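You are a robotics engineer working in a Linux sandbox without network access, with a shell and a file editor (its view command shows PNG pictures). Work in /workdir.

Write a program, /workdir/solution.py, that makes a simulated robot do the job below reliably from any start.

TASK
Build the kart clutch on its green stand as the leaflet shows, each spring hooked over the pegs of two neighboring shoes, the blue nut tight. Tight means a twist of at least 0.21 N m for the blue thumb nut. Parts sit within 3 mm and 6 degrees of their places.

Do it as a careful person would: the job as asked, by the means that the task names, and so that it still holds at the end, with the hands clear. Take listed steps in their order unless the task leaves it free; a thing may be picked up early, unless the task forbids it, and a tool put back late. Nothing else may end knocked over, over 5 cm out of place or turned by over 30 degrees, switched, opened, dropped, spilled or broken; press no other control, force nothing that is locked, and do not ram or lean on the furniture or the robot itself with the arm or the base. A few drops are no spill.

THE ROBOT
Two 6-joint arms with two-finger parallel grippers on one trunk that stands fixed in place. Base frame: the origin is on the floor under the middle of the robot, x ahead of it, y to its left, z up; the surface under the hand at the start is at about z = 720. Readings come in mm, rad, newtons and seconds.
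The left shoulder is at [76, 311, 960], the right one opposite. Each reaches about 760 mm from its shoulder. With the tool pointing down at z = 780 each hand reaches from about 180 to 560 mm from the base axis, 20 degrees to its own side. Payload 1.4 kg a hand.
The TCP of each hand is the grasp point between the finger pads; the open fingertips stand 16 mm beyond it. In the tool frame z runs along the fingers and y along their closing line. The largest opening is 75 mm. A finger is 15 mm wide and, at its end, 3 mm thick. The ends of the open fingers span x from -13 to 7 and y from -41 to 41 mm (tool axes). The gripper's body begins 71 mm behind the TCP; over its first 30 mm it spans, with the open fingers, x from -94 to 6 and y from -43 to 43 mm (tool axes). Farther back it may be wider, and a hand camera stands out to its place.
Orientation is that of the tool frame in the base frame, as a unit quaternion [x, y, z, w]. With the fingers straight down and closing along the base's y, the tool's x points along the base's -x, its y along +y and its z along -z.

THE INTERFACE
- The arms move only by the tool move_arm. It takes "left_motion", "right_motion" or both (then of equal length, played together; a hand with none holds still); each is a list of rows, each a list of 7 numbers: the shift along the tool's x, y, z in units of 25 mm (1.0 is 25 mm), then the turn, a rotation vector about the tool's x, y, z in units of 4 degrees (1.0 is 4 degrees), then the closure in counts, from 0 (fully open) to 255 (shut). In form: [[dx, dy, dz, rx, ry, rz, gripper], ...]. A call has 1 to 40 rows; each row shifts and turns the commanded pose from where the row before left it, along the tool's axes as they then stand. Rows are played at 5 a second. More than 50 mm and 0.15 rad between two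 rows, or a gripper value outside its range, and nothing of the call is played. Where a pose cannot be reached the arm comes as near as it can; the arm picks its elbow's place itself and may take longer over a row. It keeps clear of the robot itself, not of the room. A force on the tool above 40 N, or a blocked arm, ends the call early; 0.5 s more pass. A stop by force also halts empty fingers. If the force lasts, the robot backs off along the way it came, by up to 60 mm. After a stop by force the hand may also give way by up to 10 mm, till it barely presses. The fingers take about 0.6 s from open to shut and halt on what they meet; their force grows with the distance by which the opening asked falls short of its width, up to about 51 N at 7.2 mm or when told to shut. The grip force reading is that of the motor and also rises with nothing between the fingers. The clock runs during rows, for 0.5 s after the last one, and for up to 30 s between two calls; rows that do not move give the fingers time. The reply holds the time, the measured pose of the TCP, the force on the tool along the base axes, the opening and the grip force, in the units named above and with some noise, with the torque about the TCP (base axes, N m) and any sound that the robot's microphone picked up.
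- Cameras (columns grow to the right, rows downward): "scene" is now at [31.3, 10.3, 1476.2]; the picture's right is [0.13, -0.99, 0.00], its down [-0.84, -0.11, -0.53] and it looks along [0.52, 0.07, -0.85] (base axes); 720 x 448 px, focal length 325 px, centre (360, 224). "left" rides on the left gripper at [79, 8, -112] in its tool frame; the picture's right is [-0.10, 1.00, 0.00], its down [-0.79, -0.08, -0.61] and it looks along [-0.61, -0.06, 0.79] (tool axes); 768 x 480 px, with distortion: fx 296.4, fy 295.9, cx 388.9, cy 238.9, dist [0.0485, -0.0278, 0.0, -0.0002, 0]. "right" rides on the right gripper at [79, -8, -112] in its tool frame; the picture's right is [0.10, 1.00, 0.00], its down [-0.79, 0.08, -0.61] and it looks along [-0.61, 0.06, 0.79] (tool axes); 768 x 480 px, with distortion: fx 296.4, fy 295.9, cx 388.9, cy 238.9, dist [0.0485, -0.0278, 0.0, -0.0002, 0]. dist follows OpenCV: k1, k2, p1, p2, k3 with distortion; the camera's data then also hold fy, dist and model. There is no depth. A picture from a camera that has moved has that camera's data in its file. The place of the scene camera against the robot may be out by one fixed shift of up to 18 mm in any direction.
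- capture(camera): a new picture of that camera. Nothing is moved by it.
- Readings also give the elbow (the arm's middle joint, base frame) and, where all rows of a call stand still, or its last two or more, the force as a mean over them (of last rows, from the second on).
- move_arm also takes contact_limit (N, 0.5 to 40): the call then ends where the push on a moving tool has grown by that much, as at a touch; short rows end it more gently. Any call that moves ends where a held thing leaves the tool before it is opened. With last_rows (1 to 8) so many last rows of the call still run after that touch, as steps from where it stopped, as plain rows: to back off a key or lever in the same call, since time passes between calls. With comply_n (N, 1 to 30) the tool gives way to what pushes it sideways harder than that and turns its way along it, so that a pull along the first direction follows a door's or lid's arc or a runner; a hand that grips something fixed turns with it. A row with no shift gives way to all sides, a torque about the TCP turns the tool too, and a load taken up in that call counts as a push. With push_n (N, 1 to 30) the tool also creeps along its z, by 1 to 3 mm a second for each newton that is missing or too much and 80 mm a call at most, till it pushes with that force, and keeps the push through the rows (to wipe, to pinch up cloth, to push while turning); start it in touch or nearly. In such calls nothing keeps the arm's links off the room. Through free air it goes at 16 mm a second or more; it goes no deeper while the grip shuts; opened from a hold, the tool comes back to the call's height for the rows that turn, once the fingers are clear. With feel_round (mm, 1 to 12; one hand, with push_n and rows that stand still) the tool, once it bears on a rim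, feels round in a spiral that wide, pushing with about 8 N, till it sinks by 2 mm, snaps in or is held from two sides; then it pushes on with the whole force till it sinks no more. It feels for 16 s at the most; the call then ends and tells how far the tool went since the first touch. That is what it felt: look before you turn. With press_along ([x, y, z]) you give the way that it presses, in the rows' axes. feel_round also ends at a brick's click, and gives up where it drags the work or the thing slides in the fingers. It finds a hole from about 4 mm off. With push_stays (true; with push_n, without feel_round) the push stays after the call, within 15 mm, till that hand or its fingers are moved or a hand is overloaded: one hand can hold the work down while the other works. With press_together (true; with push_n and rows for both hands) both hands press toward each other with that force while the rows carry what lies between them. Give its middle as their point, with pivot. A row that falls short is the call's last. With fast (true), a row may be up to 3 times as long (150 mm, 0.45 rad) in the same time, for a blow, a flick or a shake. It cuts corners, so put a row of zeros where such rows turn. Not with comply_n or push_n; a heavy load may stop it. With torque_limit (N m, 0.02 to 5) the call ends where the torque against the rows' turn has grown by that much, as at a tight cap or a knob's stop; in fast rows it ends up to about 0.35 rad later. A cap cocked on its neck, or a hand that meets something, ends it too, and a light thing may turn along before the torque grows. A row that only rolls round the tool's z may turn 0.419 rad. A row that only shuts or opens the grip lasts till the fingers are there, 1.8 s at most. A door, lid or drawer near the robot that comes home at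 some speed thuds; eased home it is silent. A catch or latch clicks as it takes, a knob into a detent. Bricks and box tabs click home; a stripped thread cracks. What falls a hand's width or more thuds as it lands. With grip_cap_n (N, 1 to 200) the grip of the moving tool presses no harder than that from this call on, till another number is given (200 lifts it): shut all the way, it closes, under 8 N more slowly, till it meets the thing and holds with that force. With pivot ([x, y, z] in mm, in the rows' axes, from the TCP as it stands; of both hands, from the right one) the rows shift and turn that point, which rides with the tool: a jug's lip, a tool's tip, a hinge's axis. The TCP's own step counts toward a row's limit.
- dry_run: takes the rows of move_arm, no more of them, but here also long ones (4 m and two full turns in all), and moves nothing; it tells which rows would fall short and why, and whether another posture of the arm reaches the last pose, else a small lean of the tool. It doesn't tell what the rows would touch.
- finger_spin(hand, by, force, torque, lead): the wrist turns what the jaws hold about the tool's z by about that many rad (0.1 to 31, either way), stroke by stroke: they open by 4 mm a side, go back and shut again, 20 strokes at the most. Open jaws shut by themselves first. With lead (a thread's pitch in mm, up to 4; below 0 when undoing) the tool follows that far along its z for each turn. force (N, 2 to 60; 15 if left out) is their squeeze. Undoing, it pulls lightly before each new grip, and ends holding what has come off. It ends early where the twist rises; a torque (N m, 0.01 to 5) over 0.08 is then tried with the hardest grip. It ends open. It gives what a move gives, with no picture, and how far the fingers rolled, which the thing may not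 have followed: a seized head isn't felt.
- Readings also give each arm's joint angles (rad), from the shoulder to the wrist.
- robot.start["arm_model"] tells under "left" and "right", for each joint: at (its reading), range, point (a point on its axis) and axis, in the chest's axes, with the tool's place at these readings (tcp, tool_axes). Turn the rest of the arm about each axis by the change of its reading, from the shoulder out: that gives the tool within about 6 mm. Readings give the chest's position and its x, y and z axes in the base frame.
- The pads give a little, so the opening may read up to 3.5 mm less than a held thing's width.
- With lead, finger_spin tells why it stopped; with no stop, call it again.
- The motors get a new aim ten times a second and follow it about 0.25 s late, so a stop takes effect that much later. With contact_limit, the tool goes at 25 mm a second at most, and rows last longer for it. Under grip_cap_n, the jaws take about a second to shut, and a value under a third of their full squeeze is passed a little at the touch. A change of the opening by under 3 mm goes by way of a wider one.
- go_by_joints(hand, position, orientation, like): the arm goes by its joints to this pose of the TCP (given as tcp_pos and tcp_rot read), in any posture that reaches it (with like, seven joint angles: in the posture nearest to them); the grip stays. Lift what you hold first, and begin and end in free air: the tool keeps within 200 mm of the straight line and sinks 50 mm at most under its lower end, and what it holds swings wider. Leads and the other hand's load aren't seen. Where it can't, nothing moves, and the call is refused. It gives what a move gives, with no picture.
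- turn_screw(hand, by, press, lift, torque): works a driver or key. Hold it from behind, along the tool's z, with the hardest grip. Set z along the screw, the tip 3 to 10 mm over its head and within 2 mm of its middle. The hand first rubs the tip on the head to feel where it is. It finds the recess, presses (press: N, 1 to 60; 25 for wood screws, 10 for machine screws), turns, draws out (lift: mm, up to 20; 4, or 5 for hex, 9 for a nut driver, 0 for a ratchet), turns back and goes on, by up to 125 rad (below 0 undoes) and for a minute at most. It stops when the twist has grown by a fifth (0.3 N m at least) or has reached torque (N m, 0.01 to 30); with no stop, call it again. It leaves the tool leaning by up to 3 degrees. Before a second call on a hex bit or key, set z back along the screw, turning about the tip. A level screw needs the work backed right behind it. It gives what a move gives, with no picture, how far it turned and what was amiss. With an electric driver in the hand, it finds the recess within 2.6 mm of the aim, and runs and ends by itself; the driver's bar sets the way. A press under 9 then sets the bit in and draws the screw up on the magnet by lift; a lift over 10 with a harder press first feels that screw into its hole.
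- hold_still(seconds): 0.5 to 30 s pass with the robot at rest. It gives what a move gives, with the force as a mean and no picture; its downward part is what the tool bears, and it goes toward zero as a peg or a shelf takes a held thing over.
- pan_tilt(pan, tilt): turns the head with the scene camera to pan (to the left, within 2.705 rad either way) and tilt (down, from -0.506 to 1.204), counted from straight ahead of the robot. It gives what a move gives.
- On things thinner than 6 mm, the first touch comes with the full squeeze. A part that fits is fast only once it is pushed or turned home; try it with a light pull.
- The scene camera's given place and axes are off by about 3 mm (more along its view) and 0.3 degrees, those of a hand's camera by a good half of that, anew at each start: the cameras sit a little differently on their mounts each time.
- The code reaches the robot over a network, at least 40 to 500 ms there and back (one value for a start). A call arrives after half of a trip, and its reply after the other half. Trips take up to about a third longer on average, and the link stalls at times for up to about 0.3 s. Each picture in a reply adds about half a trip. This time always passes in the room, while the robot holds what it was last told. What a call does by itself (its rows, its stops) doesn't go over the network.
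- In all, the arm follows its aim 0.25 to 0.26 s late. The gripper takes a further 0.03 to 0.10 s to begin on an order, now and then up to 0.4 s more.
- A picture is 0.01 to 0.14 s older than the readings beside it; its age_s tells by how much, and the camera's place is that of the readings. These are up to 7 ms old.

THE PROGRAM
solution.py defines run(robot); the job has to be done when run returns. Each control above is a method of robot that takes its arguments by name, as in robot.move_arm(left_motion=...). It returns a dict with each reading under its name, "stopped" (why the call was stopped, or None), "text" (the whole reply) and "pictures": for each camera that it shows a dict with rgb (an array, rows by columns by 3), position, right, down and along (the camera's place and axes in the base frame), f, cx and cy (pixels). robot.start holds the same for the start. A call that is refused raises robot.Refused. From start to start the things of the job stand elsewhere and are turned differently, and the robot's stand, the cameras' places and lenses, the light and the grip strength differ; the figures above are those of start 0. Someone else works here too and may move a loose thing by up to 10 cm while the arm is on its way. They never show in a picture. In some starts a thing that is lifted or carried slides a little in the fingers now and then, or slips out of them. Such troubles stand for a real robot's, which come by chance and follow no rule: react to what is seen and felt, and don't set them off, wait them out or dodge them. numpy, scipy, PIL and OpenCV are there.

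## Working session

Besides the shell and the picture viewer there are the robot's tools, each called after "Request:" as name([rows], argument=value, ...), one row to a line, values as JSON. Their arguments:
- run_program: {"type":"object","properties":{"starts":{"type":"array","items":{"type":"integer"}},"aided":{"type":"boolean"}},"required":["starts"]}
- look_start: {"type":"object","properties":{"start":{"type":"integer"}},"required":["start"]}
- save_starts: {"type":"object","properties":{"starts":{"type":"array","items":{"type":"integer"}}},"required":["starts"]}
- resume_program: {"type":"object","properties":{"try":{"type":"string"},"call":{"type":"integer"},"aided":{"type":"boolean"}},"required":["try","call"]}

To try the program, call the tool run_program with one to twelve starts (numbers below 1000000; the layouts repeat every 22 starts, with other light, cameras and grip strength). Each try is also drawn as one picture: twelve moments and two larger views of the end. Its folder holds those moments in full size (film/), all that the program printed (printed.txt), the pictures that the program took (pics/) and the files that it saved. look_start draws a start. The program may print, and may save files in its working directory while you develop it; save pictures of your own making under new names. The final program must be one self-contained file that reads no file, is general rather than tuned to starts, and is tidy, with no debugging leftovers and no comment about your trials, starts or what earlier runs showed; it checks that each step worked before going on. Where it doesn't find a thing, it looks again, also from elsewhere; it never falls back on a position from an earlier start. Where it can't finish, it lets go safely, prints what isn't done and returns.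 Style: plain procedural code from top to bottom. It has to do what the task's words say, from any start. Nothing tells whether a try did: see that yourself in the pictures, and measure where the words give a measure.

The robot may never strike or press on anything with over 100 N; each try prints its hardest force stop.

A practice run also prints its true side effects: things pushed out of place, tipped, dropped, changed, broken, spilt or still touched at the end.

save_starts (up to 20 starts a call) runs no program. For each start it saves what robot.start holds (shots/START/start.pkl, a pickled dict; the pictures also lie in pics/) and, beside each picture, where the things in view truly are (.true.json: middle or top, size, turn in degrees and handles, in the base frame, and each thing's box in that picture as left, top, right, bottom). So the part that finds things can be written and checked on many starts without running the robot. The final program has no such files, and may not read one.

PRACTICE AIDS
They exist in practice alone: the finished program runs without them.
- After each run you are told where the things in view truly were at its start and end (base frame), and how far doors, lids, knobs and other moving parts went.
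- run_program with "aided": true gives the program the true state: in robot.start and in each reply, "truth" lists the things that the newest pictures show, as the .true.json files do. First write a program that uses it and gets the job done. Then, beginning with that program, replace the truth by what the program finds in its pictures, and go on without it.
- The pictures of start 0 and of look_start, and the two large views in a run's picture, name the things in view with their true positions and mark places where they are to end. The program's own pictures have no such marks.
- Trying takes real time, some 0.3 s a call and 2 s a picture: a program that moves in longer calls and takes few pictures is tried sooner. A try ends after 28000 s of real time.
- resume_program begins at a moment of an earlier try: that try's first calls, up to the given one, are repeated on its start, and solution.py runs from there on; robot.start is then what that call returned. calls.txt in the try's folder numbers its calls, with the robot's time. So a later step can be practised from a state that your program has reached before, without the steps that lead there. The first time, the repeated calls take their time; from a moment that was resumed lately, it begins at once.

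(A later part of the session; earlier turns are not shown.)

```bash
cd /workdir && cat src/act.py && cat src/know.py
```

```text
def carried(hand):
    """The held part where the arm has it now."""
    arm = W.arm[hand]
    arm.held.T = tool(hand) @ inv(arm.grasp)
    return arm.held


def headroom(hand, poses, gap=18.0):
    """How far each pose has to rise for the hand and its load to pass over all things near."""
    arm = W.arm[hand]
    points = np.vstack(gripper_corners(75) + ([apply(inv(arm.grasp), arm.held.shape.tops * [1, 1, 0])] if arm.held else []))
    tops = np.vstack([apply(part.T, part.shape.tops) for part in W.things])
    needs = []
    for T in poses:
        p = apply(T, points)
        near = tops[np.linalg.norm(tops[:, :2] - T[:2, 3], axis=1) < 260]
        needs.append(np.where(cdist(p[:, :2], near[:, :2]) < 50, near[:, 2], TABLE).max(1, initial=TABLE + 38) + gap - p[:, 2])
    return np.max(needs, 1).clip(0)


def cleared(hand, poses):
    """A row of poses, bent smoothly away from the robot's trunk and up over all things."""
    apart = 22 * np.maximum(0, abs(np.arange(len(poses))[:, None] - np.arange(len(poses))) - 1)
    pushes = np.array([too_near(fk(hand, angles(hand, P)), 36) for P in poses])
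    poses = [shifted(P, [push, 0, 0]) for P, push in zip(poses, (pushes - apart).max(1))]
    return [shifted(P, rise * UP) for P, rise in zip(poses, (headroom(hand, poses) - apart).max(1))]


def travel(hand, T):
    """Goes straight up, across over all things, and stops above a pose, as low as is safe. An empty hand opens on the way."""
    arm = W.arm[hand]
    for other in SIDE:
        if other != hand:
            park(other)
    arm.parked = False
    start = tool(hand)
    a, b = cleared(hand, [start]) + cleared(hand, [T])
    poses = cleared(hand, [a] + [true_tool(hand, q) for q in joint_path(hand, angles(hand, a), angles(hand, b), 40)])
    up = line(hand, start, shifted(a, (poses[0] - a)[2, 3] * UP), 30)
    across = [angles(hand, P) for P in poses[1:]] + (line(hand, poses[-1], b, 25) if np.linalg.norm(poses[-1] - b) > 3 else [])
    if arm.grip and not arm.held:
        drive(hand, up)
        up, arm.grip = [], 0.0
    if not drive(hand, up + across):
        raise Setback("the arm was stopped on its way")


def park(hand):
    if not W.arm[hand].parked:
        travel(hand, true_tool(hand, posture(hand, *PARK)))
        W.arm[hand].parked = True


def view_pose(hand, target, distance, azimuth, tilt):
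    R = tool_axes(azimuth, tilt)
    return pose(R, target - R @ apply(W.mount[hand], unit([0, -0.35, 1]) * distance))


def inspect(target, distance, slant=-0.6):
    """Yields pictures of a place, each from another side, with the hand's tilt near this slant: by default from straight above."""
    views = []
    for hand, azimuth, tilt in itertools.product(SIDE, AROUND[::2], TILTS[:-2]):
        T = view_pose(hand, target, distance, azimuth, tilt)
        cost = strain(hand, T) + 3 * abs(tilt - slant) + 0.5 * W.arm[hand].parked
        if cost < math.inf and not W.arm[hand].held:
            views.append((cost, hand, T, unit(apply(T, W.mount[hand][:3, 3]) - target)))
    while views:
        _, hand, T, way = min(views, key=lambda view: view[0])
        travel(hand, T)
        yield shoot(hand)
        views = [(cost + 3 * (other != hand), other, T, w) for cost, other, T, w in views if w @ way < 0.88]


def missing(part):
    """Marks a loose thing's place as unknown."""
    part.sure, W.last_seen = any(part is other for other in W.built), middle(part)
    return Setback("the %s is not where it was" % part.kind)


def orient(part):
    """Looks closely at the stand or the plate to see on which side its flat is."""
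    for k, shot in enumerate(inspect(apply(part.T, [0, 0, part.shape.prisms[2].high]), 150)):
        if part.kind == "stand":
            measure_stand(shot)
        elif track(shot, part, 6) < FOUND:
            raise missing(part)
        part.flats += flat_side(shot, part)
        say("flat", part.kind, part.flats, math.degrees(heading(part.T[:, 0])))  #D
        if k > 2 or k and np.diff(np.sort(part.flats))[-1] > 0.15:
            break
    side = np.argmax(part.flats)
    part.T, part.flats, part.oriented = part.T @ turn(QUARTERS[side]), np.roll(part.flats, -side), True


def tip_frame(T):
    """The level frame at the fingertips of a tool pose, with y along the fingers' closing line."""
    return turn(heading(T[:, 1]) - math.pi / 2, apply(T, TIP))


def best_fit(shot, part, frame, sigma, others, starts):
    """Fits a thing from several starts, given as a row of shifts in the frame; for a weight, its colour picks the start.
    Returns the best pose and how well that agrees."""
    starts, spread = np.array(starts, float) @ frame[:3, :3].T, 2.0
    if part.kind == "weight" and len(starts) > 1:
        starts, spread = np.linspace(starts[0], starts[-1], 17) * 1.6, 0.9
        contrasts = [inside.mean() - around.mean() for inside, around in (brass_about(shot, shifted(part.T, start), 0.5, 0) for start in starts)]
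        starts = [starts[np.argmax(contrasts)]]
    move, agree = max((fit(shot, [part], frame, sigma, others, spread, pose(None, start)) for start in starts), key=lambda result: result[1])
    return move @ part.T, agree


def measure_held(hand, shot, fresh=False):
    """Fits the held part to a picture. Just gripped, its height is known; later it stays as it was, unless it has plainly slid or swung.
    Tells whether the grasp was changed."""
    arm = W.arm[hand]
    snap("held", shot, hand, fresh)  #D
    part, frame = carried(hand), tip_frame(tool(hand))
    others = neighbours(part, part.shape.radius + 20)
    spin = 0.015 if KINDS[part.kind].period else 1e-3
    if part.kind == "weight":
        shot = altered(shot, free=np.ones_like(shot.free))
    if fresh:
        least = 0.3
        T, agree = best_fit(shot, part, frame, [1.5, 0.5, 0.2, 0.003, 0.003, spin], others, [(x, 0, 0) for x in (-2.5, 0, 2.5)])
        arm.agree = agree if agree > least else 1.0
    else:
        still = fit(shot, [part], frame, [0.15, 0.15, 0.1, 1e-3, 1e-3, 1e-3], others, 1.0)[1]
        least = max(0.4, still + (0.08 if still < arm.agree - 0.08 else 0.2))
        T, agree = best_fit(shot, part, frame, [0.5, 0.3, 3, 0.005, 0.03, spin], others, [(0, 0, z) for z in (-5, -2.5, 0, 2.5)])
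    change = inv(frame) @ T @ inv(part.T) @ frame  #D
    say("  held", "%.2f" % agree, change[:3, 3], np.degrees(rotvec(change[:3, :3])), "least %.2f" % least, "FRESH" if fresh else "SLID" if agree > least else "")  #D
    show(shot, [thing(part.kind, T if agree > least else part.T)], others, "held %.2f %.2f" % (agree, least))  #D
    if agree > least:
        arm.grasp = inv(T) @ tool(hand)
    return agree > least


def reach_down(plan):
    """Brings the open fingers down around a part, correcting for where the soft arm comes to rest. Returns the tool's pose on the part."""
    hand, part, grip = plan.hand, plan.part, plan.grip
    aim = np.zeros(3)
    for _ in range(4):
        move(hand, shifted(stance(part) @ plan.G, aim + 16 * UP), 10, free=not aim.any())
        shot = shoot(hand)
        if any(part is other for other in W.built):
            measure_stand(shot)
        elif 0 < track(shot, part, 0) < FOUND:
            raise missing(part)
        T = stance(part) @ plan.G
        move(hand, shifted(T, aim - 4 * grip.touch * UP), 5, free=not grip.touch and not aim.any())
        frame = tip_frame(T)
        x, y, z = apply(inv(frame) @ tool(hand), TIP)
        say("  down", np.array([x, y, z]))  #D
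        if abs(x) < 3 and abs(y) < grip.gape / 2 - 1.5 and (z < 1.5 if grip.touch else abs(z) < 2.2):
            break
        aim -= 0.6 * frame[:3, :3] @ np.clip([x, y, max(z, 0) if grip.touch else z], -4, 4) + 1e-6
    return T


def grip_part(plan):
    """Shuts the fingers on a part and works out how it sits between them."""
    hand, part, grip = plan.hand, plan.part, plan.grip
    arm = W.arm[hand]
    set_grip(hand, grip.width + grip.gape)
    T = reach_down(plan)
    set_grip(hand, 0)
    x, y, z = apply(inv(tip_frame(T)) @ tool(hand), TIP)
    say("  grip", arm.opening, grip.width, W.reply[hand + "_grasp_force"], np.array([x, y, z]))  #D
    if not gripping(hand, grip.width):
        set_grip(hand, grip.width + grip.gape)
        raise missing(part)
    if not upright(part) and part.T[:3, 2] @ T[:3, 2] > 0:
        part.T = part.T @ pose(rot([math.pi, 0, 0]), [0, 0, part.shape.height])
    arm.grasp = inv(part.T) @ shifted(T, tip_frame(T)[:3, :3] @ [x, 0, 0 if grip.touch and z < 1.5 else z])


def pick(plan):
    """Takes a loose part."""
    hand, part = plan.hand, plan.part
    arm = W.arm[hand]
    W.tried.append((hand, stance(part) @ plan.G))
    travel(hand, shifted(stance(part) @ plan.G, 30 * UP))
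    shot = shoot(hand)
    if track(shot, part, 8) < FOUND:
        raise missing(part)
    if strain(hand, stance(part) @ plan.G, 0.25) == math.inf:
        raise Setback("the %s is out of this hand's reach" % part.kind)
    for other in without(neighbours(part, 60), *W.built):
        track(shot, other, 0)
    grip_part(plan)
    arm.held, arm.hold, arm.tilt, arm.standing, arm.direct, arm.mountable = part, plan.grip, plan.tilt, upright(part), plan.direct, plan.grip.final
    W.things = without(W.things, part)
    measure_held(hand, shoot(hand), fresh=True)
    arm.load = 9.81 * KINDS[part.kind].mass
    move(hand, shifted(tool(hand), 25 * UP), 10)
    W.tried.pop()


def let_go(hand, opening):
    arm = W.arm[hand]
    arm.load = 0.0
    relax(hand)
    part, arm.held = carried(hand), None
    W.things.append(part)
    open_clear(hand, opening)
    return part


def set_down(hand, T):
    """Puts the held part on the bench."""
    arm = W.arm[hand]
    travel(hand, T)
    move(hand, shifted(T, 6 * UP))
    move(hand, shifted(T, -4 * UP), 5, free=False)
    say("  set down", apply(tool(hand), TIP) - apply(T, TIP))  #D
    part = let_go(hand, arm.hold.width + 12)
    if upright(part):
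        part.T = turn(heading(part.T[:, 0]), np.r_[part.T[:2, 3], TABLE])
    move(hand, shifted(tool(hand), 25 * UP), 10)
FOUND = 0.4
LEDGE = {"board": 16, "stand": 10, "plate": 4.8, "shoe": 16, "guard": 1.3, "drum": 35}


def at_height(xy, z):
    return np.c_[xy, np.full(len(xy), z)]


def middle(part):
    return apply(part.T, [0, 0, part.shape.height / 2])


def upright(part):
    return part.T[2, 2] > 0.9


def without(things, *some):
    return [part for part in things if not any(part is other for other in some)]


def neighbours(part, within):
    return [other for other in without(W.things, part) if np.linalg.norm(middle(other)[:2] - middle(part)[:2]) < within + other.shape.radius]


def ground(xy):
    """The height of what a small thing would rest on at these places: the bench, the board with its ribs, the stand and what is on it."""
    heights = np.full(len(xy), TABLE)
    for base in [part for part in W.things if part.kind in ("board", "stand")] + W.built:
        cell = np.clip(np.round((apply(inv(base.T), at_height(xy, TABLE))[:, :2] + base.shape.half) * 4).astype(int), 0, 8 * base.shape.half - 1)
        relief = np.minimum(base.shape.relief[cell[:, 1], cell[:, 0]], LEDGE.get(base.kind, 0))
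        heights = np.where(relief > 0, np.maximum(heights, np.round(base.T[2, 3]) + relief), heights)
    return heights


def stances(part, floor):
    """The poses in which a thing may rest at about its place, a list for each way to rest."""
    centre = np.r_[middle(part)[:2], floor]
    period = KINDS[part.kind].period
    ways = [[turn(a, centre) for a in np.arange(0, period or 1e-3, min(0.26, 4 / part.shape.radius))]]
    if part.kind in ("weight", "bush"):
        ways.append([turn(a, centre) @ pose(rot([0, math.pi / 2, 0]), [-part.shape.height / 2, 0, part.shape.radius]) for a in np.arange(0, math.pi, 0.2)])
    return ways


def refit(shot, part, others, shift=3.0):
    """A resting thing's pose fitted to a picture, and how well that agrees."""
    spin = 0.1 if KINDS[part.kind].period or not upright(part) else 1e-4
    move, agree = fit(shot, [part], pose(None, middle(part)), [shift, shift, 0.1, 1e-3, 1e-3, spin], others)
    return move @ part.T, agree


def track(shot, part, radius):
    """Follows a thing whose way of resting is known to where a picture shows it. Tells how well that agrees: 0 if it is out of sight."""
    others = neighbours(part, part.shape.radius + 40)
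    T, agree = refit(shot, thing(part.kind, search(shot, part, radius, [part.T], others) if radius else part.T), others)
    show(shot, [thing(part.kind, T)], others, "track %s %.2f" % (part.kind, agree))  #D
    if agree > FOUND:
        part.T = T
    return agree


def locate(shots, part, radius, least=0.36):
    """Finds out how a thing rests near its place: it is sought in the first picture and checked in the others."""
    others = neighbours(part, part.shape.radius + 40)
    small, centre = part.shape.radius < 25, middle(part)[:2]
    floors = np.unique(ground(np.vstack([arc(radius + 5, centre), arc(radius / 2, centre), centre]))) if small else [TABLE]
    best = (part.T, 0.0)
    for floor in floors:
        for poses in stances(part, floor):
            found = thing(part.kind, search(shots[0], thing(part.kind, poses[0]), radius, poses, others))
            found.T, agree = refit(shots[0], found, others)
            agree = np.mean([agree] + [refit(shot, found, others, 2.0)[1] for shot in shots[1:]]) * (1 if upright(found) else 0.9)
            points = apply(found.T, part.shape.points)
            foot = points[points[:, 2] < points[:, 2].min() + 1, :2]
            if small and ground(np.vstack([foot, foot.mean(0)])).max() != floor:
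                agree *= 0.7
            if agree > best[1]:
                best = (found.T, agree)
    show(shots[0], [thing(part.kind, best[0])], others, "%s %.2f" % (part.kind, best[1]))  #D
    part.sure = best[1] > least
    if part.sure:
        part.T = best[0]


def flat_side(shot, part):
    """For each quarter turn of the stand or the plate, how well the picture agrees with the flat of its shaft or bore."""
    scores = []
    for a in QUARTERS:
        trial = thing(part.kind, part.T @ turn(a))
        points, along, at = visible_edges(shot, [trial])
        top = (part.shape.owner[at] == 2) & (part.shape.points[at, 2] == part.shape.prisms[2].high)
        agree = 0.0
        if top.sum() > 15:
            agree = align(shot, lambda move: (points[top], along[top]), pose(None, points[top].mean(0)), [0.4, 0.4, 0.3, 1e-3, 1e-3, 0.01], 1.2)[1]
        scores.append(agree)
        show(shot, [trial], (), "flat %.2f" % agree, around=part.shape.prisms[2].high)  #D
    return np.array(scores)


def best_views(shots, part):
    """The picture that shows a thing whole and largest, and the best one from another side."""
    def worth(shot):
        uv = np.round(project(shot, at_height(arc(part.shape.radius + 20, middle(part)[:2]), TABLE + 10))).astype(int)
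        seen = shot.free[np.clip(uv[:, 1], 0, 479), np.clip(uv[:, 0], 0, 767)].mean() * ~hidden(at_height([middle(part)[:2]], TABLE + 18), shot.C[:3, 3], tall)[0]
        offset = shot.C[:3, 3] - middle(part)
        return seen ** 3 * offset[2] / (offset @ offset)

    tall = [other for other in neighbours(part, 60) if other.shape.height > 30]
    worths = np.array([worth(shot) for shot in shots])
    first, *rest = [shots[k] for k in np.argsort(-worths) if worths[k] >= 0.3 * worths.max()]
    way = unit(first.C[:3, 3] - middle(part))
    return [first] + [shot for shot in rest if unit(shot.C[:3, 3] - middle(part)) @ way < 0.9][:1]


def first_look(shots, scene):
    """Finds all things in the scene picture, measures them in the hands' pictures, and lines the scene camera up with these."""
    wanted = {name: sort.count for name, sort in KINDS.items()}
    W.things, pairs = spot(scene, wanted, [])[0], []
    for part in W.things:
        if part.kind in ("stand", "drum", "plate", "guard", "nut", "spacer"):
            rough = middle(part)[:2]
            locate(best_views(shots, part)[:1], part, 45)
            pairs += [(rough, middle(part)[:2])] * bool(part.sure)
    A = cv2.estimateAffinePartial2D(*np.float32(pairs).transpose(1, 0, 2).copy(), ransacReprojThreshold=8)[0] if len(pairs) > 2 else None
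    if A is not None:
        eye = scene.C[:3, 3]
        target = np.r_[A @ np.r_[eye[:2], 1], TABLE + (eye[2] - TABLE) * math.hypot(*A[:, 0])]
        W.head = turn(heading(A[:, 0]), target) @ pose(None, -eye)
        scene.C = W.head @ scene.C
        say("head", target - eye, math.degrees(heading(A[:, 0])), [round(float(np.linalg.norm(A @ np.r_[a, 1] - b)), 1) for a, b in pairs])  #D
    W.things, W.bench = spot(scene, wanted, [])
    for part in W.things:
        locate(best_views(shots, part), part, 30 if part.kind == "board" else 12)
```

```bash
cd /workdir && cat src/mot.py && cat src/plan.py
```

```text
# How far each joint lags behind its command: bare friction, more for each N m that it bears, and the sag for each N m.
FRICTION = np.array([[4.8, 5, 3, 13.5, 11.3, 13.5], [0, 2.4, 3, 9, 13, 0], [0, -0.3, -0.6, 0, -17, 0]]) * 1e-3
STIFFNESS = np.array([80.0, 80, 80, 10, 10, 10])
SURVEY = [(300, 480, 930, -5, 0, 0), (480, 470, 930, 30, -20, 0), (450, 350, 900, 15, 70, 0), (520, 280, 930, 35, 0, 10), (320, 290, 920, -5, -60, 0),
          (400, 150, 900, 5, -90, -10), (500, 80, 930, 30, 10, 0), (300, 60, 920, -5, 30, 10), (380, 100, 880, 20, 80, 0)]
PARK = (220, 560, 960, 0, 0, 0)


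class Setback(Exception):
    """A step did not work out; the job looks again and has another go."""


def counts(opening):
    return float(np.clip(255 * (1 - opening / 75), 0, 255))


def read_joints(reply, hand):
    """The motor angles, sharpened by the finer reading of the tool's place."""
    q = joints(reply, hand)
    T, P, A = chain(hand, q)
    seen = read_pose(reply, hand)
    J = np.vstack([np.eye(6) / 7e-4, np.cross(A, T[:3, 3] - P).T / 0.1, A.T / 1e-3])
    r = np.r_[np.zeros(6), (seen[:3, 3] - T[:3, 3]) / 0.1, rotvec(seen[:3, :3] @ T[:3, :3].T) / 1e-3]
    return q + np.linalg.lstsq(J, r, rcond=None)[0]


def follow(arm, q):
    """Keeps track of the side of its backlash on which each joint rests."""
    arm.slack = np.clip(arm.slack + (q - arm.q) / 2e-3, -1, 1)
    arm.q = q


def note(reply):
    for hand, arm in W.arm.items():
        follow(arm, read_joints(reply, hand))
        arm.opening = reply[hand + "_opening"]
    W.reply = reply
    return reply


def tool(hand):
    return true_tool(hand, W.arm[hand].q, W.arm[hand].slack)


def row(A, B):
    D = inv(A) @ B
    return np.round(np.r_[D[:3, 3] / 25, np.degrees(rotvec(D[:3, :3])) / 4], 3)


def gripping(hand, width):
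    """Whether the fingers stand as far apart as they do on something of this width."""
    return max(width - 4.5, 0.45 * width) < W.arm[hand].opening < width + 3


def play(hand, aims, **options):
    """Commands a list of joint angles, one a row. Tells whether all of them were played."""
    arm = W.arm[hand]
    rows, last = [], ik(hand, arm.aim)
    for q in aims:
        q = np.clip(q, np.maximum(LIMITS[:, 0] + 0.005, [-9, -9, 0.33, -9, -9, -9]), LIMITS[:, 1] - 0.005)
        whole = row(arm.aim, fk(hand, q))
        n = max(1, math.ceil(np.linalg.norm(whole[:3]) * 25 / 46), math.ceil(np.radians(np.linalg.norm(whole[3:]) * 4) / 0.138))
        for k in range(1, n + 1):
            step = row(arm.aim, fk(hand, last + (q - last) * k / n))
            rows.append(step.tolist() + [arm.grip])
            arm.aim = arm.aim @ pose(rot(np.radians(4 * step[3:])), 25 * step[:3])
        last = q
    rows += [[0.0] * 6 + [arm.grip]] * 3
    for first in range(0, len(rows), 40):
        reply = note(W.robot.move_arm(**{hand + "_motion": rows[first:first + 40]}, **options))
        stopped = reply["stopped"] or "out of reach" in reply["text"]
        if stopped:
            say("STOP", hand, reply["stopped"], [l for l in reply["text"].split("\n") if not l.startswith(("left_", "right_", "chest", "head", "t:"))])  #D
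            for side, each in W.arm.items():
                each.aim, each.doubt = fk(side, each.q), 0.6
        if arm.held and not gripping(hand, arm.hold.width):
            name, arm.held, arm.load, W.last_seen = arm.held.kind, None, 0.0, tool(hand)[:3, 3]
            raise Setback("the %s slipped out of the fingers" % name)
        if stopped:
            return False
    return True


def sag(hand, q):
    """How far the joints have to be led to bear the arm and its load."""
    T, P, A = chain(hand, q + W.model[hand][:6])
    lever = np.cross(A, T[:3, 3] - P)[:, 2] * 1e-3
    return FRICTION[2] * gravity_torque(hand, q) + lever * W.arm[hand].load / STIFFNESS


def lead(hand, path):
    """Aims for a path of motor angles: each joint is led by its friction, in the way that it moves, and by its share of the load."""
    arm = W.arm[hand]
    aims, at = [], arm.q.copy()
    for q in path:
        moves = abs(q - at) > 1.2e-3
        arm.way = np.where(moves, np.sign(q - at), arm.way)
        at = np.where(moves, q, at)
        aims.append(q + arm.way * (arm.friction + FRICTION[1] * abs(gravity_torque(hand, q))) + sag(hand, q))
    return aims


def drive(hand, path, free=True, **options):
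    """Follows a path of motor angles. In free air, what is left of the way improves the figures for friction and for the commanded pose."""
    arm = W.arm[hand]
    start = arm.q  #D
    done = play(hand, lead(hand, path), **options)
    DRIVES.append((hand, start, path[-1], ik(hand, arm.aim), arm.q, arm.way, arm.load, 0, free and done, len(path), arm.friction.copy()))  #D
    if done and free:
        miss = path[-1] - arm.q
        arm.friction = np.clip(arm.friction + 0.06 * np.clip(miss, -0.005, 0.005) * arm.way, FRICTION[0] - 0.005, FRICTION[0] + 0.005)
        gain = max(arm.doubt, 0.6 * ramp(abs(miss).max(), 0.01, 0.025)) / max(1, abs(miss).max() / 0.04)
        arm.aim, arm.doubt = fk(hand, ik(hand, arm.aim) - gain * miss), max(0.2, 0.7 * arm.doubt)
    return done


def eased(length, angle, step):
    """Shares of a way, row by row, that start and end gently."""
    n = math.ceil(max(length / step, angle / 0.125) * 1.25) + 1
    speed = np.minimum(1, np.minimum(np.arange(1, n + 1) / 2, np.arange(n, 0, -1) ** 1.5 / 6))
    return np.cumsum(speed) / speed.sum()


def joint_path(hand, a, b, step=44.0):
    T = [fk(hand, a + (b - a) * k / 4) for k in range(5)]
    length = max(np.linalg.norm(q[:3, 3] - p[:3, 3]) for p, q in zip(T, T[1:])) * 4
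    angle = max(np.linalg.norm(rotvec(p[:3, :3].T @ q[:3, :3])) for p, q in zip(T, T[1:])) * 4
    return [a + (b - a) * s for s in eased(length, max(angle, 0.8 * abs(b - a).max()), step)]


def angles(hand, T):
    """Motor angles for a tool pose; one that lies too far out is drawn in toward the shoulder."""
    inward = unit(np.r_[[60, 300 * SIDE[hand]] - T[:2, 3], 0])
    for pull in range(0, 120, 3):
        q = motor_angles(hand, shifted(T, pull * inward))
        if q is not None and q[2] > 0.38:
            break
    if margin(q) < -0.3:
        raise Setback("the arm does not reach there")
    return q


def line(hand, A, B, step):
    """Motor angles along a straight way between two tool poses; slower where the elbow has to swing far for it."""
    shift, spin = B[:3, 3] - A[:3, 3], rotvec(B[:3, :3] @ A[:3, :3].T)
    length = max(np.linalg.norm(shift), 200 * abs(angles(hand, A)[2] - angles(hand, B)[2]))
    return [angles(hand, pose(rot(spin * s) @ A[:3, :3], A[:3, 3] + shift * s)) for s in eased(length, np.linalg.norm(spin), step)]


def move(hand, T, step=20.0, **options):
    return drive(hand, line(hand, tool(hand), T, step), **options)


def set_grip(hand, opening, **options):
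    arm = W.arm[hand]
    arm.grip = counts(opening)
    note(W.robot.move_arm(**{hand + "_motion": [[0.0] * 6 + [arm.grip]]}, **options))


def relax(hand):
    """Aims the arm at where it is, so that it no longer presses."""
    play(hand, [W.arm[hand].q + sag(hand, W.arm[hand].q)])


def open_clear(hand, opening):
    """Opens the fingers, and wider if they come to rest on something between them."""
    set_grip(hand, opening)
    if W.arm[hand].opening > opening + 1.5:
        say("WIDER", opening, W.arm[hand].opening)  #D
        set_grip(hand, W.arm[hand].opening + 6)


def posture(hand, x, y, z, tilt, roll, lean):
    s = SIDE[hand]
    R = tool_axes(math.atan2(s * (y - 300), x - 60), math.radians(tilt)) @ rot([math.radians(lean) * s, 0, 0]) @ rot([0, 0, math.radians(roll) * s])
    return ik(hand, pose(R, [x, y * s, z]))


def swing(hand, q):
    return drive(hand, joint_path(hand, W.arm[hand].q, q))


def shoot(camera):
    pic = W.robot.capture(camera=camera)["pictures"][camera]
    K, dist = lens(pic)
    shot = SimpleNamespace(hand=camera, rgb=pic["rgb"], K=K, dist=dist, C=W.head @ camera_pose(pic), given=camera_pose(pic))
    if camera in SIDE:
        arm = W.arm[camera]
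        shot.q, shot.slack, shot.scatter, shot.opening = arm.q, arm.slack, np.zeros(6), arm.opening
        if camera not in W.mount:
            return shot
        shot.C = model_camera(shot)[0]
    return prepare(shot)


def wake(robot):
    W.robot, W.reply, W.mount, W.head = robot, robot.start, {}, np.eye(4)
    W.things, W.built, W.tried, W.relays, W.last_seen = [], [], [], 0, None
    W.model = {hand: MODEL_MEAN.copy() for hand in SIDE}
    W.arm = {}
    for hand in SIDE:
        q = read_joints(robot.start, hand)
        W.arm[hand] = SimpleNamespace(q=q, aim=fk(hand, q), slack=np.zeros(6), way=np.ones(6), friction=FRICTION[0].copy(), doubt=0.4,
                                      grip=0.0, opening=75.0, load=0.0, held=None, parked=True)


def nominal_mount(shots):
    """Where a hand's camera is said to sit on its tool; the places given with its pictures are all out by one shift."""
    tools = [fk(s.hand, s.q) for s in shots]
    A = np.vstack([np.c_[T[:3, :3], np.eye(3)] for T in tools] + [0.15 * np.eye(6)[3:]])
    place = np.linalg.lstsq(A, np.concatenate([s.given[:3, 3] - T[:3, 3] for s, T in zip(shots, tools)] + [np.zeros(3)]), rcond=None)[0][:3]
    return pose(Rotation.from_matrix([T[:3, :3].T @ s.given[:3, :3] for s, T in zip(shots, tools)]).mean().as_matrix(), place)


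def survey():
    """Takes pictures of the bench from many postures and calibrates both arms with them."""
    shots = []
    for hand in SIDE:
        swing(hand, posture(hand, *PARK))
    for hand in SIDE:
        own = []
        for view in SURVEY:
            swing(hand, posture(hand, *view))
            own.append(shoot(hand))
        swing(hand, posture(hand, *PARK))
        W.mount[hand] = nominal_mount(own)
        measure_mount(own)
        for s in own:
            s.C = model_camera(s)[0]
        shots += own
    used = calibrate(shots)
    say("calibrated", used)  #D
    return [prepare(s) for s in shots]
TILTS = np.radians([0, 12, -12, 24, -24, 36, -30, 45, 51, 57])
UPEND = math.radians(50)
AROUND = np.radians(np.arange(0, 360, 15))
ALONG = np.radians([0, 180])
RELAY_COST = 3.0


def hold(at, floor, width, gape, ways=AROUND, touch=True, cost=0.0, final=True):
    """A way to hold a part: where, how high the fingertips are, its width there, and how much wider the fingers come down.
    touch: the fingertips rest on something. final: it can be mounted like this."""
    return SimpleNamespace(at=at, floor=floor, width=width, gape=gape, ways=ways, touch=touch, cost=cost, final=final)


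HOLDS = {
    "spacer": [hold((0, 0), 0, 29.6, 12)],
    "plate": [hold((0, 0), 4.8, 27.2, 11)],
    "shoe": [hold((PEG[0], 0), 16, 30.4, 10, ALONG), hold((0, 0), 3, 25.6, 14, ALONG + math.pi / 2, touch=False, final=False),
             hold(PEG, 16, 2.7, 10, cost=4, final=False), hold(PEG * [1, -1], 16, 2.7, 10, cost=4, final=False)],
    "weight": [hold((0, 0), 14, 8.8, 14, touch=False)],
    "spring": [hold((x, 0), 0, 7.1, 11, ALONG, cost=abs(x) / 10) for x in (0, -4, 4)]
    + [hold((0, 0), floor, 45.5, 10, ALONG + math.pi / 2, touch=not floor, cost=5, final=False) for floor in (-2, 0)],
    "bush": [hold((0, 0), 22, 24.7, 16, touch=False)],
    "guard": [hold((0, 0), 1.3, 32.6, 14)],
    "drum": [hold((0, 0), 37.5, 41, 14, AROUND[::2] + math.pi / 12, touch=False)],
    "washer": [hold((0, 0), -3, 29.4, 12, touch=False), hold((0, 0), 0, 29.4, 12, cost=1)],
    "nut": [hold((0, 0), 5, 31.8, 14, touch=False)],
}
LYING_HOLDS = {name: [hold((side * x, 0), floor, width, 12, [way], touch=not floor, final=False) for side, way in zip((-1, 1), ALONG)]
               for name, x, floor, width in (("weight", 6, 0, 8.8), ("bush", 8, 5, 24.7))}
# After these steps the shoes are set square: how they can be held then, and what share of their tolerance is left uncorrected.
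SQUARING = {"weight": ([hold((PEG[0] + x, 0), 16, 30.4, 10, ALONG, cost=x / 4) for x in (2, 4)], 0.5),
            "spring": ([hold((0, 0), 11, 25.6, 7, ALONG + math.pi / 2, touch=False)], 0.7)}


def stance(part):
    """The level frame in which a thing's holds are given."""
    if upright(part):
        return part.T
    return turn(heading(part.T[:, 2]), middle(part) - part.shape.radius * UP)


def grip_pose(grip, way, tilt):
    R = tool_axes(way, tilt)
    x = np.clip(6.5 * math.tan(tilt), -4, 5)
    return pose(R, np.r_[grip.at, grip.floor + abs(math.sin(tilt)) * (6 - abs(x))] - R @ (TIP + [x, 0, 0]))


def strain(hand, T, spare=1.0):
    """How awkward a pose, and the way up from it, are for an arm. spare: how much of the usual reserve has to be left."""
    cost = 0.0
    for rise in (0, 90):
        q = ik(hand, shifted(T, rise * UP - W.model[hand][6:9]))
        room = margin(None if q is None else q - W.model[hand][:6])
        if room < 0.04 * spare or not rise and T[0, 3] < 400 and (too_near(T, 13) or too_near(fk(hand, q - W.model[hand][:6]), 26)):
            return math.inf
        stretch = 0 if rise else 16 * max(0, 1.2 - q[2]) ** 2
        cost = max(cost, 0.06 / max(room, 0.04) + 0.15 * q[5] ** 2 + 0.1 * q[0] ** 2 + 0.3 * (q[4] - math.pi / 2) ** 2 + stretch)
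    return cost


def leaning(kind, tilt):
    """What speaks against mounting a part with the hand leaning: a heavy one swings in the fingers."""
    return (tilt / 0.6) ** 2 * (1 + 8 * KINDS[kind].mass) + (tilt / 0.7) ** 4


def cloud_near(at, things):
    """Points of the things that a hand working at a place could touch."""
    points = np.vstack([apply(part.T, part.shape.cloud) for part in things] + [np.zeros((0, 3))])
    away = np.linalg.norm(points[:, :2] - at[:2], axis=1)
    return points[(away < 190) & (points[:, 2] > at[2] - 30)]


def crowding(T, opening, cloud, spare=1.0):
    if clearance(shifted(T, 2.5 * UP), opening, cloud) < 2.5 * spare - 1.5:
        return math.inf
    return 3 * max(0, 1 - clearance(shifted(T, 7 * UP), opening, cloud) / 6) ** 2


def mounting(hand, grip, G, seats, spare=1.0):
    """The easiest way to bring a part to one of the seats, held with the tool at G: cost, seat, its turn there, and the drop at the end."""
    best = SimpleNamespace(cost=math.inf)
    for seat in seats:
        for a in seat.step.turns - (heading(G[:, 1]) if len(seat.step.turns) > 2 else 0):
            T = seat.T @ turn(a) @ G
            cost = strain(hand, T, spare)
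            for drop in seat.step.drops if cost < best.cost else ():
                total = cost + 0.15 * drop + crowding(shifted(T, drop * UP), grip.width + 4, seat.cloud, spare)
                if total < best.cost:
                    eye = apply(T, W.mount[hand][:3, 3]) + seat.step.depth * UP
                    total += 6 * max(0, math.acos(unit(eye - seat.T[:3, 3])[2]) - 0.6) * seat.step.aside
                    total += 2 * hidden(at_height(arc(5, seat.T[:2, 3]), seat.T[2, 3] + seat.step.depth + 3), eye, W.built[:1]).mean() * seat.step.aside
                if total < best.cost:
                    best = SimpleNamespace(cost=total, hand=hand, step=seat.step, place=seat.place, turn=a, drop=drop)
    return best


def doubts(hand, part, T):
    """What speaks against taking a thing with the tool at T: it is hard to see from there, or that has failed before."""
    eye = apply(shifted(T, 30 * UP), W.mount[hand][:3, 3])
    covered = hidden(apply(part.T, part.shape.cloud[::8]) + UP, eye, neighbours(part, 60)).mean()
    alike = [other == hand and np.linalg.norm(P[:3, 3] - T[:3, 3]) < 20 and np.trace(P[:3, :3].T @ T[:3, :3]) > 2.85 for other, P in W.tried]
    return 6 * covered ** 2 + 3 * sum(alike)


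def taking(part, seats, memo, bound=math.inf, holds=None):
    """The easiest way to take a thing: so that it can be mounted at once, or, with no seats given, just to shift it."""
    best = SimpleNamespace(cost=bound, hand=None)
    frame = stance(part)
    own = apply(part.T, part.shape.cloud)
    cloud = np.vstack([own, cloud_near(frame[:3, 3], [other for other in W.things if other is not part])])
    for k, grip in enumerate(holds or (HOLDS if upright(part) else LYING_HOLDS)[part.kind]):
        for tilt, hand, way in itertools.product(TILTS, SIDE, grip.ways) if grip.final or not seats else ():
            cost = grip.cost + (leaning(part.kind, tilt) if seats else (tilt / 0.8) ** 2) + 4 * (not upright(part) and tilt < UPEND) + 3 * (part.kind == "weight" and tilt < 0)
            key = (hand, k, tilt, way * (not seats or len(seats[0].step.turns) <= 2))
            if cost + memo.get(key, 0) >= best.cost:
                continue
            G = grip_pose(grip, way, tilt)
            cost += strain(hand, frame @ G)
            if seats and cost < best.cost:
                if key not in memo:
                    memo[key] = mounting(hand, grip, G, seats).cost
                cost += memo[key]
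            if cost < best.cost:
                cost += crowding(frame @ G, grip.width + grip.gape, cloud)
            if cost < best.cost:
                cost += doubts(hand, part, frame @ G)
            if cost < best.cost and clearance(shifted(frame @ G, 2.5 * UP), grip.width + 4, own) > 0.5:
                best = SimpleNamespace(cost=cost, hand=hand, part=part, grip=grip, G=G, tilt=tilt, direct=bool(seats))
    return best


def choose(parts, seats):
    """Which of the parts to take next, and how."""
    memo, best = {}, SimpleNamespace(cost=math.inf, hand=None)
    for part in parts:
        plan = taking(part, seats, memo, best.cost)
        best = plan if plan.hand else best
    for part in parts:
        plan = taking(part, [], {}, best.cost - RELAY_COST - 2 * W.relays)
        if plan.hand:
            plan.cost += RELAY_COST + 2 * W.relays
            best = plan
    return best


def free_places(hand, part):
    """Some clear places on the bench, handy for this arm and for the stand."""
    places = W.bench[:, :2]
    room = np.full(len(places), 200.0)
    for other in W.things:
        edge = apply(other.T, other.shape.cloud[::4])[:, :2]
        room = np.minimum(room, cdist(places, edge).min(1) - 0.3 * other.shape.height)
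    chosen = []
    for hands in ([hand], SIDE, [hand], SIDE, [hand], SIDE):
        cost = sum(((np.linalg.norm(places - [60, 300 * SIDE[h]], axis=1) - 390) / 100) ** 2 for h in {hand, *hands})
        cost += (ramp(room - part.shape.radius, 70, 10) * 2) ** 2 + np.linalg.norm(places - W.built[0].T[:2, 3], axis=1) / 300
        cost[(room < part.shape.radius + 8) | (cdist(places, chosen + [[0, 0]]).min(1) < 50)] = math.inf
        if cost.min() < math.inf:
            chosen.append(places[cost.argmin()])
    return chosen


def relay(hand, seats):
    """Where to set the held part down so that it is easy to mount from there: the tool's pose."""
    arm = W.arm[hand]
    part, memo, best = arm.held, {}, (math.inf, None)
    tilts = [arm.tilt] if arm.standing else [arm.tilt, arm.tilt - math.pi / 2][:1 + (arm.tilt > UPEND)]
    for place, tilt in itertools.product(free_places(hand, part), tilts):
        cloud = cloud_near(np.r_[place, TABLE], W.things)
        options = []
        for azimuth in AROUND[::2]:
            T = pose(tool_axes(azimuth, tilt))
            rested = thing(part.kind, T @ inv(arm.grasp))
            by = np.r_[place - middle(rested)[:2], TABLE - apply(rested.T, part.shape.points)[:, 2].min()]
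            T, rested.T = shifted(T, by), shifted(rested.T, by)
            T = shifted(T, max(0, -clearance(T, arm.hold.width + 10, cloud[:0])) * UP)
            options.append((strain(hand, T) + crowding(T, arm.hold.width + 10, cloud), azimuth, T, rested))
        for cost, _, T, rested in sorted(options)[:1 if upright(rested) and not KINDS[part.kind].period else None]:
            if cost < best[0]:
                spare = 20 + 10 * (not upright(rested))
                cost += taking(rested, seats, memo, min(spare, best[0] - cost)).cost if upright(rested) else spare + taking(rested, [], {}, 20).cost
            if cost < best[0] - 1e-6:
                best = (cost, T)
    if best[1] is None:
        raise Setback("there is no place to put the %s" % part.kind)
    return best[1]


def step(name, places, turns, depth, drops=(0,), aside=False, press=6.0, gape=5.0, clear=0.52):
    """One step of the leaflet: the part's places on the stand, the turns in which it fits, how deep it goes on, and how far it may be let fall.
    aside: its seats lie beside the shaft. press: how far below the seat the hand aims. gape: how much the fingers open to let go.
    clear: how well a picture has to agree with the part on its seat."""
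    return SimpleNamespace(kind=name, places=places, turns=np.array(turns), depth=depth, drops=drops, aside=aside, press=press, gape=gape, clear=clear)


# Tightening the nut drags the plate a little clockwise, so it is set as much the other way.
SPOKES = np.array(QUARTERS) + math.radians(1.2)
STEPS = [
    step("spacer", [turn(0, (0, 0, 30))], AROUND, 63.7, (1, 5, 9, 14)),
    step("plate", [turn(SPOKES[0], (0, 0, 38))], [0], 56),
    step("shoe", [turn(a) @ turn(0, (LUG, 0, 43)) for a in SPOKES], [0], 12.5, aside=True),
    step("weight", [turn(a) @ turn(0, (LUG + POCKET[0], POCKET[1], 43)) for a in SPOKES], AROUND, 15, (3, 6, 9), aside=True),
    step("spring", [turn(a + math.pi / 4) @ turn(math.pi / 2, (38.2, 0, 59)) for a in SPOKES], ALONG, 3.3, aside=True, press=3.5, clear=0.36),
    step("bush", [turn(0, (0, 0, 55))], AROUND, 38.3, clear=0.6),
    step("guard", [turn(0, (0, 0, 68))], AROUND, 26.8),
    step("drum", [turn(0, (0, 0, 45))], AROUND, 16.5, clear=0.42),
    step("washer", [turn(0, (0, 0, 95))], AROUND, 12, (0, 3.5), gape=20, clear=0.56),
    step("nut", [turn(0, (0, 0, 97))], AROUND, 10.5, clear=0.58),
]
STEP = {this.kind: this for this in STEPS}


def seat_pose(this, k):
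    """Where the part of a step belongs, by what is known of the parts that carry it."""
    T = W.built[0].T @ this.places[k]
    shoes = {part.place: part.T for part in W.built if part.kind == "shoe"}
    if this.kind == "weight":
        return shoes[k] @ turn(0, (*POCKET, 0))
    if this.kind == "spring":
        a, b = apply(shoes[k], [*PEG, 16]), apply(shoes[(k + 1) % 4], [*PEG * [1, -1], 16])
        return turn(heading(b - a), (a + b) / 2)
    if this.kind == "shoe":
        return next(part.T for part in W.built if part.kind == "plate") @ inv(STEP["plate"].places[0]) @ this.places[k]
    return T


def open_seats(this):
    taken = [part.place for part in W.built if part.kind == this.kind]
    seats = [SimpleNamespace(step=this, place=k, T=seat_pose(this, k)) for k in range(len(this.places)) if k not in taken]
    for seat in seats:
        seat.cloud = cloud_near(seat.T[:3, 3] + (HOLDS[this.kind][0].floor + 20) * UP, W.things)
    return seats
```

```bash
cd /workdir && ls runs | tail -20; for r in runs/020*; do echo == $r; grep -E "quick|still|tighten" $r/log.txt | cut -c1-200 | tail -14; done
```

```text
019_start55
019_start58
019_start61
019_start8
020_start25
020_start26
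020_start27
020_start29
021_start10
021_start13
021_start16
021_start22
021_start40
021_start45
021_start46
021_start50
021_start55
021_start58
021_start61
021_start8
== runs/020_start25
 476 tighten left 12.000000000000002 -239.99999999999997 119.99999999999999
== runs/020_start26
 615   quick True went 2.09 [0.04, 0.02, 0.14] 30.4 ([('spacer', [-15.0]), ('plate', [-90.0]), ('bush', [-98.0]), ('washer', [-76.0]), ('nut', [-147.0])], [829.0])
 628   quick False went 0.12 [0.25, 0.03, -0.11] 30.0 ([('spacer', [-15.0]), ('plate', [-90.0]), ('bush', [-98.0]), ('washer', [-76.0]), ('nut', [-155.0])], [829.0])
 630   still [0.02, 0.4, -0.13] ([('spacer', [-15.0]), ('plate', [-90.0]), ('bush', [-98.0]), ('washer', [-76.0]), ('nut', [-153.0])], [829.0])
 643   quick True went 2.07 [-0.2, 0.16, 0.14] 30.2 ([('spacer', [-15.0]), ('plate', [-90.0]), ('bush', [-98.0]), ('washer', [-76.0]), ('nut', [89.0])], [829.0])
 661   quick True went 2.07 [-0.21, 0.18, 0.15] 29.9 ([('spacer', [-15.0]), ('plate', [-90.0]), ('bush', [-98.0]), ('washer', [-76.0]), ('nut', [-30.0])], [828.0])
 678   quick True went 2.08 [-0.17, 0.2, 0.17] 29.9 ([('spacer', [-15.0]), ('plate', [-90.0]), ('bush', [-98.0]), ('washer', [-76.0]), ('nut', [-149.0])], [828.0])
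 698   quick True went 2.08 [-0.18, 0.27, 0.15] 29.9 ([('spacer', [-15.0]), ('plate', [-90.0]), ('bush', [-98.0]), ('washer', [-76.0]), ('nut', [92.0])], [827.0])
 718   quick True went 2.08 [-0.18, 0.15, 0.15] 30.2 ([('spacer', [-15.0]), ('plate', [-90.0]), ('bush', [-98.0]), ('washer', [-76.0]), ('nut', [-28.0])], [827.0])
 738   quick True went 2.09 [0.01, 0.07, 0.14] 29.8 ([('spacer', [-15.0]), ('plate', [-90.0]), ('bush', [-98.0]), ('washer', [-76.0]), ('nut', [-149.0])], [826.0])
 756   quick True went 2.07 [-0.13, 0.15, 0.21] 29.8 ([('spacer', [-15.0]), ('plate', [-90.0]), ('bush', [-99.0]), ('washer', [-76.0]), ('nut', [92.0])], [826.0])
 772   quick False went 0.79 [-0.01, -0.08, -0.24] 30.1 ([('spacer', [-16.0]), ('plate', [-91.0]), ('bush', [-100.0]), ('washer', [-79.0]), ('nut', [47.0])], [826.0])
 773   still [0.19, 0.11, -0.12] ([('spacer', [-16.0]), ('plate', [-91.0]), ('bush', [-100.0]), ('washer', [-79.0]), ('nut', [47.0])], [826.0])
 784   quick False went 0.10 [0.33, -0.1, -0.33] 30.5 ([('spacer', [-16.0]), ('plate', [-91.0]), ('bush', [-100.0]), ('washer', [-79.0]), ('nut', [41.0])], [826.0])
 786   still [-0.07, 0.4, -0.13] ([('spacer', [-16.0]), ('plate', [-91.0]), ('bush', [-100.0]), ('washer', [-78.0]), ('nut', [42.0])], [826.0])
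== runs/020_start27
 641   quick True went 1.55 [-0.01, 0.23, 0.08] 29.8 ([('spacer', [-132.0]), ('plate', [-89.0]), ('bush', [102.0]), ('washer', []), ('nut', [])], [])
 658   quick True went 1.56 [0.01, 0.23, 0.12] 30.4 ([('spacer', [-132.0]), ('plate', [-89.0]), ('bush', [102.0]), ('washer', []), ('nut', [])], [])
 676   quick True went 1.57 [-0.11, -0.4, 0.09] 30.1 ([('spacer', [-132.0]), ('plate', [-89.0]), ('bush', [102.0]), ('washer', []), ('nut', [])], [])
 694   quick True went 1.56 [-0.03, -0.05, 0.1] 30.0 ([('spacer', [-132.0]), ('plate', [-89.0]), ('bush', [102.0]), ('washer', []), ('nut', [])], [])
 712   quick True went 1.56 [-0.04, 0.28, 0.11] 30.3 ([('spacer', [-132.0]), ('plate', [-89.0]), ('bush', [102.0]), ('washer', []), ('nut', [])], [])
 730   quick True went 1.57 [0.03, -0.34, 0.08] 29.9 ([('spacer', [-132.0]), ('plate', [-89.0]), ('bush', [102.0]), ('washer', []), ('nut', [])], [])
 748   quick True went 1.55 [-0.03, -0.02, 0.12] 30.0 ([('spacer', [-132.0]), ('plate', [-89.0]), ('bush', [102.0]), ('washer', []), ('nut', [])], [])
 764   quick True went 1.55 [-0.02, -0.14, 0.22] 30.0 ([('spacer', [-132.0]), ('plate', [-89.0]), ('bush', [101.0]), ('washer', []), ('nut', [])], [])
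 777   quick False went 0.30 [0.19, -0.09, -0.16] 30.1 ([('spacer', [-132.0]), ('plate', [-89.0]), ('bush', [101.0]), ('washer', []), ('nut', [])], [])
 778   still [0.03, 0.02, -0.13] ([('spacer', [-132.0]), ('plate', [-89.0]), ('bush', [101.0]), ('washer', []), ('nut', [])], [])
 788   quick False went 0.02 [0.18, -0.04, -0.1] 30.9 ([('spacer', [-132.0]), ('plate', [-89.0]), ('bush', [101.0]), ('washer', []), ('nut', [])], [])
 790   still [-0.17, -0.08, -0.11] ([('spacer', [-132.0]), ('plate', [-89.0]), ('bush', [101.0]), ('washer', []), ('nut', [])], [])
 799   quick False went 0.04 [0.22, 0.03, -0.28] 30.8 ([('spacer', [-132.0]), ('plate', [-89.0]), ('bush', [101.0]), ('washer', []), ('nut', [])], [])
 800   still [0.15, 0.04, -0.22] ([('spacer', [-132.0]), ('plate', [-89.0]), ('bush', [101.0]), ('washer', []), ('nut', [])], [])
== runs/020_start29
 554   quick True went 2.08 [0.04, 0.18, 0.12] 30.9 ([('spacer', [33.0]), ('plate', [-90.0]), ('bush', [-83.0]), ('washer', []), ('nut', [])], [])
 575   quick True went 2.08 [0.01, 0.11, 0.14] 30.4 ([('spacer', [33.0]), ('plate', [-90.0]), ('bush', [-83.0]), ('washer', []), ('nut', [])], [])
 592   quick True went 2.09 [0.0, -0.02, 0.1] 30.8 ([('spacer', [33.0]), ('plate', [-90.0]), ('bush', [-83.0]), ('washer', []), ('nut', [])], [])
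 611   quick True went 2.08 [-0.02, 0.1, 0.07] 30.9 ([('spacer', [33.0]), ('plate', [-90.0]), ('bush', [-83.0]), ('washer', []), ('nut', [])], [])
 632   quick True went 2.09 [-0.01, 0.11, 0.14] 30.9 ([('spacer', [33.0]), ('plate', [-90.0]), ('bush', [-83.0]), ('washer', []), ('nut', [])], [])
 650   quick True went 2.08 [-0.08, -0.31, 0.1] 30.8 ([('spacer', [33.0]), ('plate', [-90.0]), ('bush', [-83.0]), ('washer', []), ('nut', [])], [])
 669   quick True went 2.08 [0.01, 0.21, 0.14] 30.7 ([('spacer', [33.0]), ('plate', [-90.0]), ('bush', [-83.0]), ('washer', []), ('nut', [])], [])
 689   quick True went 2.08 [0.03, 0.1, 0.12] 30.9 ([('spacer', [33.0]), ('plate', [-90.0]), ('bush', [-83.0]), ('washer', []), ('nut', [])], [])
 708   quick True went 2.09 [0.02, -0.13, 0.09] 30.6 ([('spacer', [33.0]), ('plate', [-90.0]), ('bush', [-83.0]), ('washer', []), ('nut', [])], [])
 728   quick True went 2.08 [0.06, 0.04, 0.18] 30.6 ([('spacer', [33.0]), ('plate', [-90.0]), ('bush', [-83.0]), ('washer', []), ('nut', [])], [])
 745   quick False went 1.08 [0.16, -0.11, -0.18] 30.5 ([('spacer', [32.0]), ('plate', [-92.0]), ('bush', [-85.0]), ('washer', []), ('nut', [])], [])
 747   still [0.09, -0.01, -0.13] ([('spacer', [32.0]), ('plate', [-91.0]), ('bush', [-85.0]), ('washer', []), ('nut', [])], [])
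 759   quick False went 0.24 [0.14, 0.03, -0.34] 30.5 ([('spacer', [32.0]), ('plate', [-92.0]), ('bush', [-85.0]), ('washer', []), ('nut', [])], [])
 761   still [0.13, 0.13, -0.17] ([('spacer', [32.0]), ('plate', [-92.0]), ('bush', [-85.0]), ('washer', []), ('nut', [])], [])
```

```bash
cd /workdir && cat t79.py; python3 t79.py 'runs/021*' 2>&1 | cut -c1-220 | head -70
```

```text
import re,glob,sys
for f in sorted(glob.glob(sys.argv[1]+'/log.txt')):
    out=[];est=None;kind=None;L=open(f).read().split('\n')
    for i,l in enumerate(L):
        w=l.split()
        if len(w)>3 and w[1]=='#': kind=w[3]
        if kind in('guard','drum'): break
        m=re.search(r'yaws \[\s*(\S+?)[\] ]',l)
        if m and m[1]!=']':
            try: e=float(m[1])
            except: continue
            if est is not None and abs(e-est)>2.5: out.append('J%s:%.0f>%.0f%s'%(w[0],est,e,'h' if ' held ' in L[i+1] else ''))
            est=e
        m=re.search(r'plate \([^;]*y(-?\d+)',l)
        if m and est is not None and abs(float(m[1])-1.2-est)>2.2: out.append('%s%s:%+.0f'%(kind[:2],w[0],est+1.2-float(m[1])))
    print(f[5:16],' '.join(out)[:700])
021_start10 J450:0>-3h J927:-6>-3
021_start13 J295:1>-7h J546:-4>-8h sh553:-11 sh568:-11 sh584:-11 sh850:-12 sh865:-12 sh881:-12 sh1140:-12 sh1154:-12 sh1171:-12 J1348:-9>-6h sh1430:-9 sh1444:-9 sh1461:-9 sh1728:-11 sh1743:-11 sh1760:-11 sh2015:-11 sh202
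021_start16 J251:0>7h J269:6>0h
021_start22 
021_start40 J332:0>-7h J352:-6>-1h J423:1>-5h sh575:-10 sh589:-10 sh604:-10 sh857:-12 sh872:-12 sh886:-12 sh1141:-12 sh1156:-12 sh1171:-12 sh1428:-11 sh1442:-11 sh1457:-11 J1464:-6>-4h sh1719:-12 sh1733:-12 sh1748:-12 J1
021_start45 
021_start46 
021_start50 J514:-3>2
021_start55 
021_start58 J837:0>4
021_start61 
021_start8/ J884:-0>-4 J1456:-2>1
```

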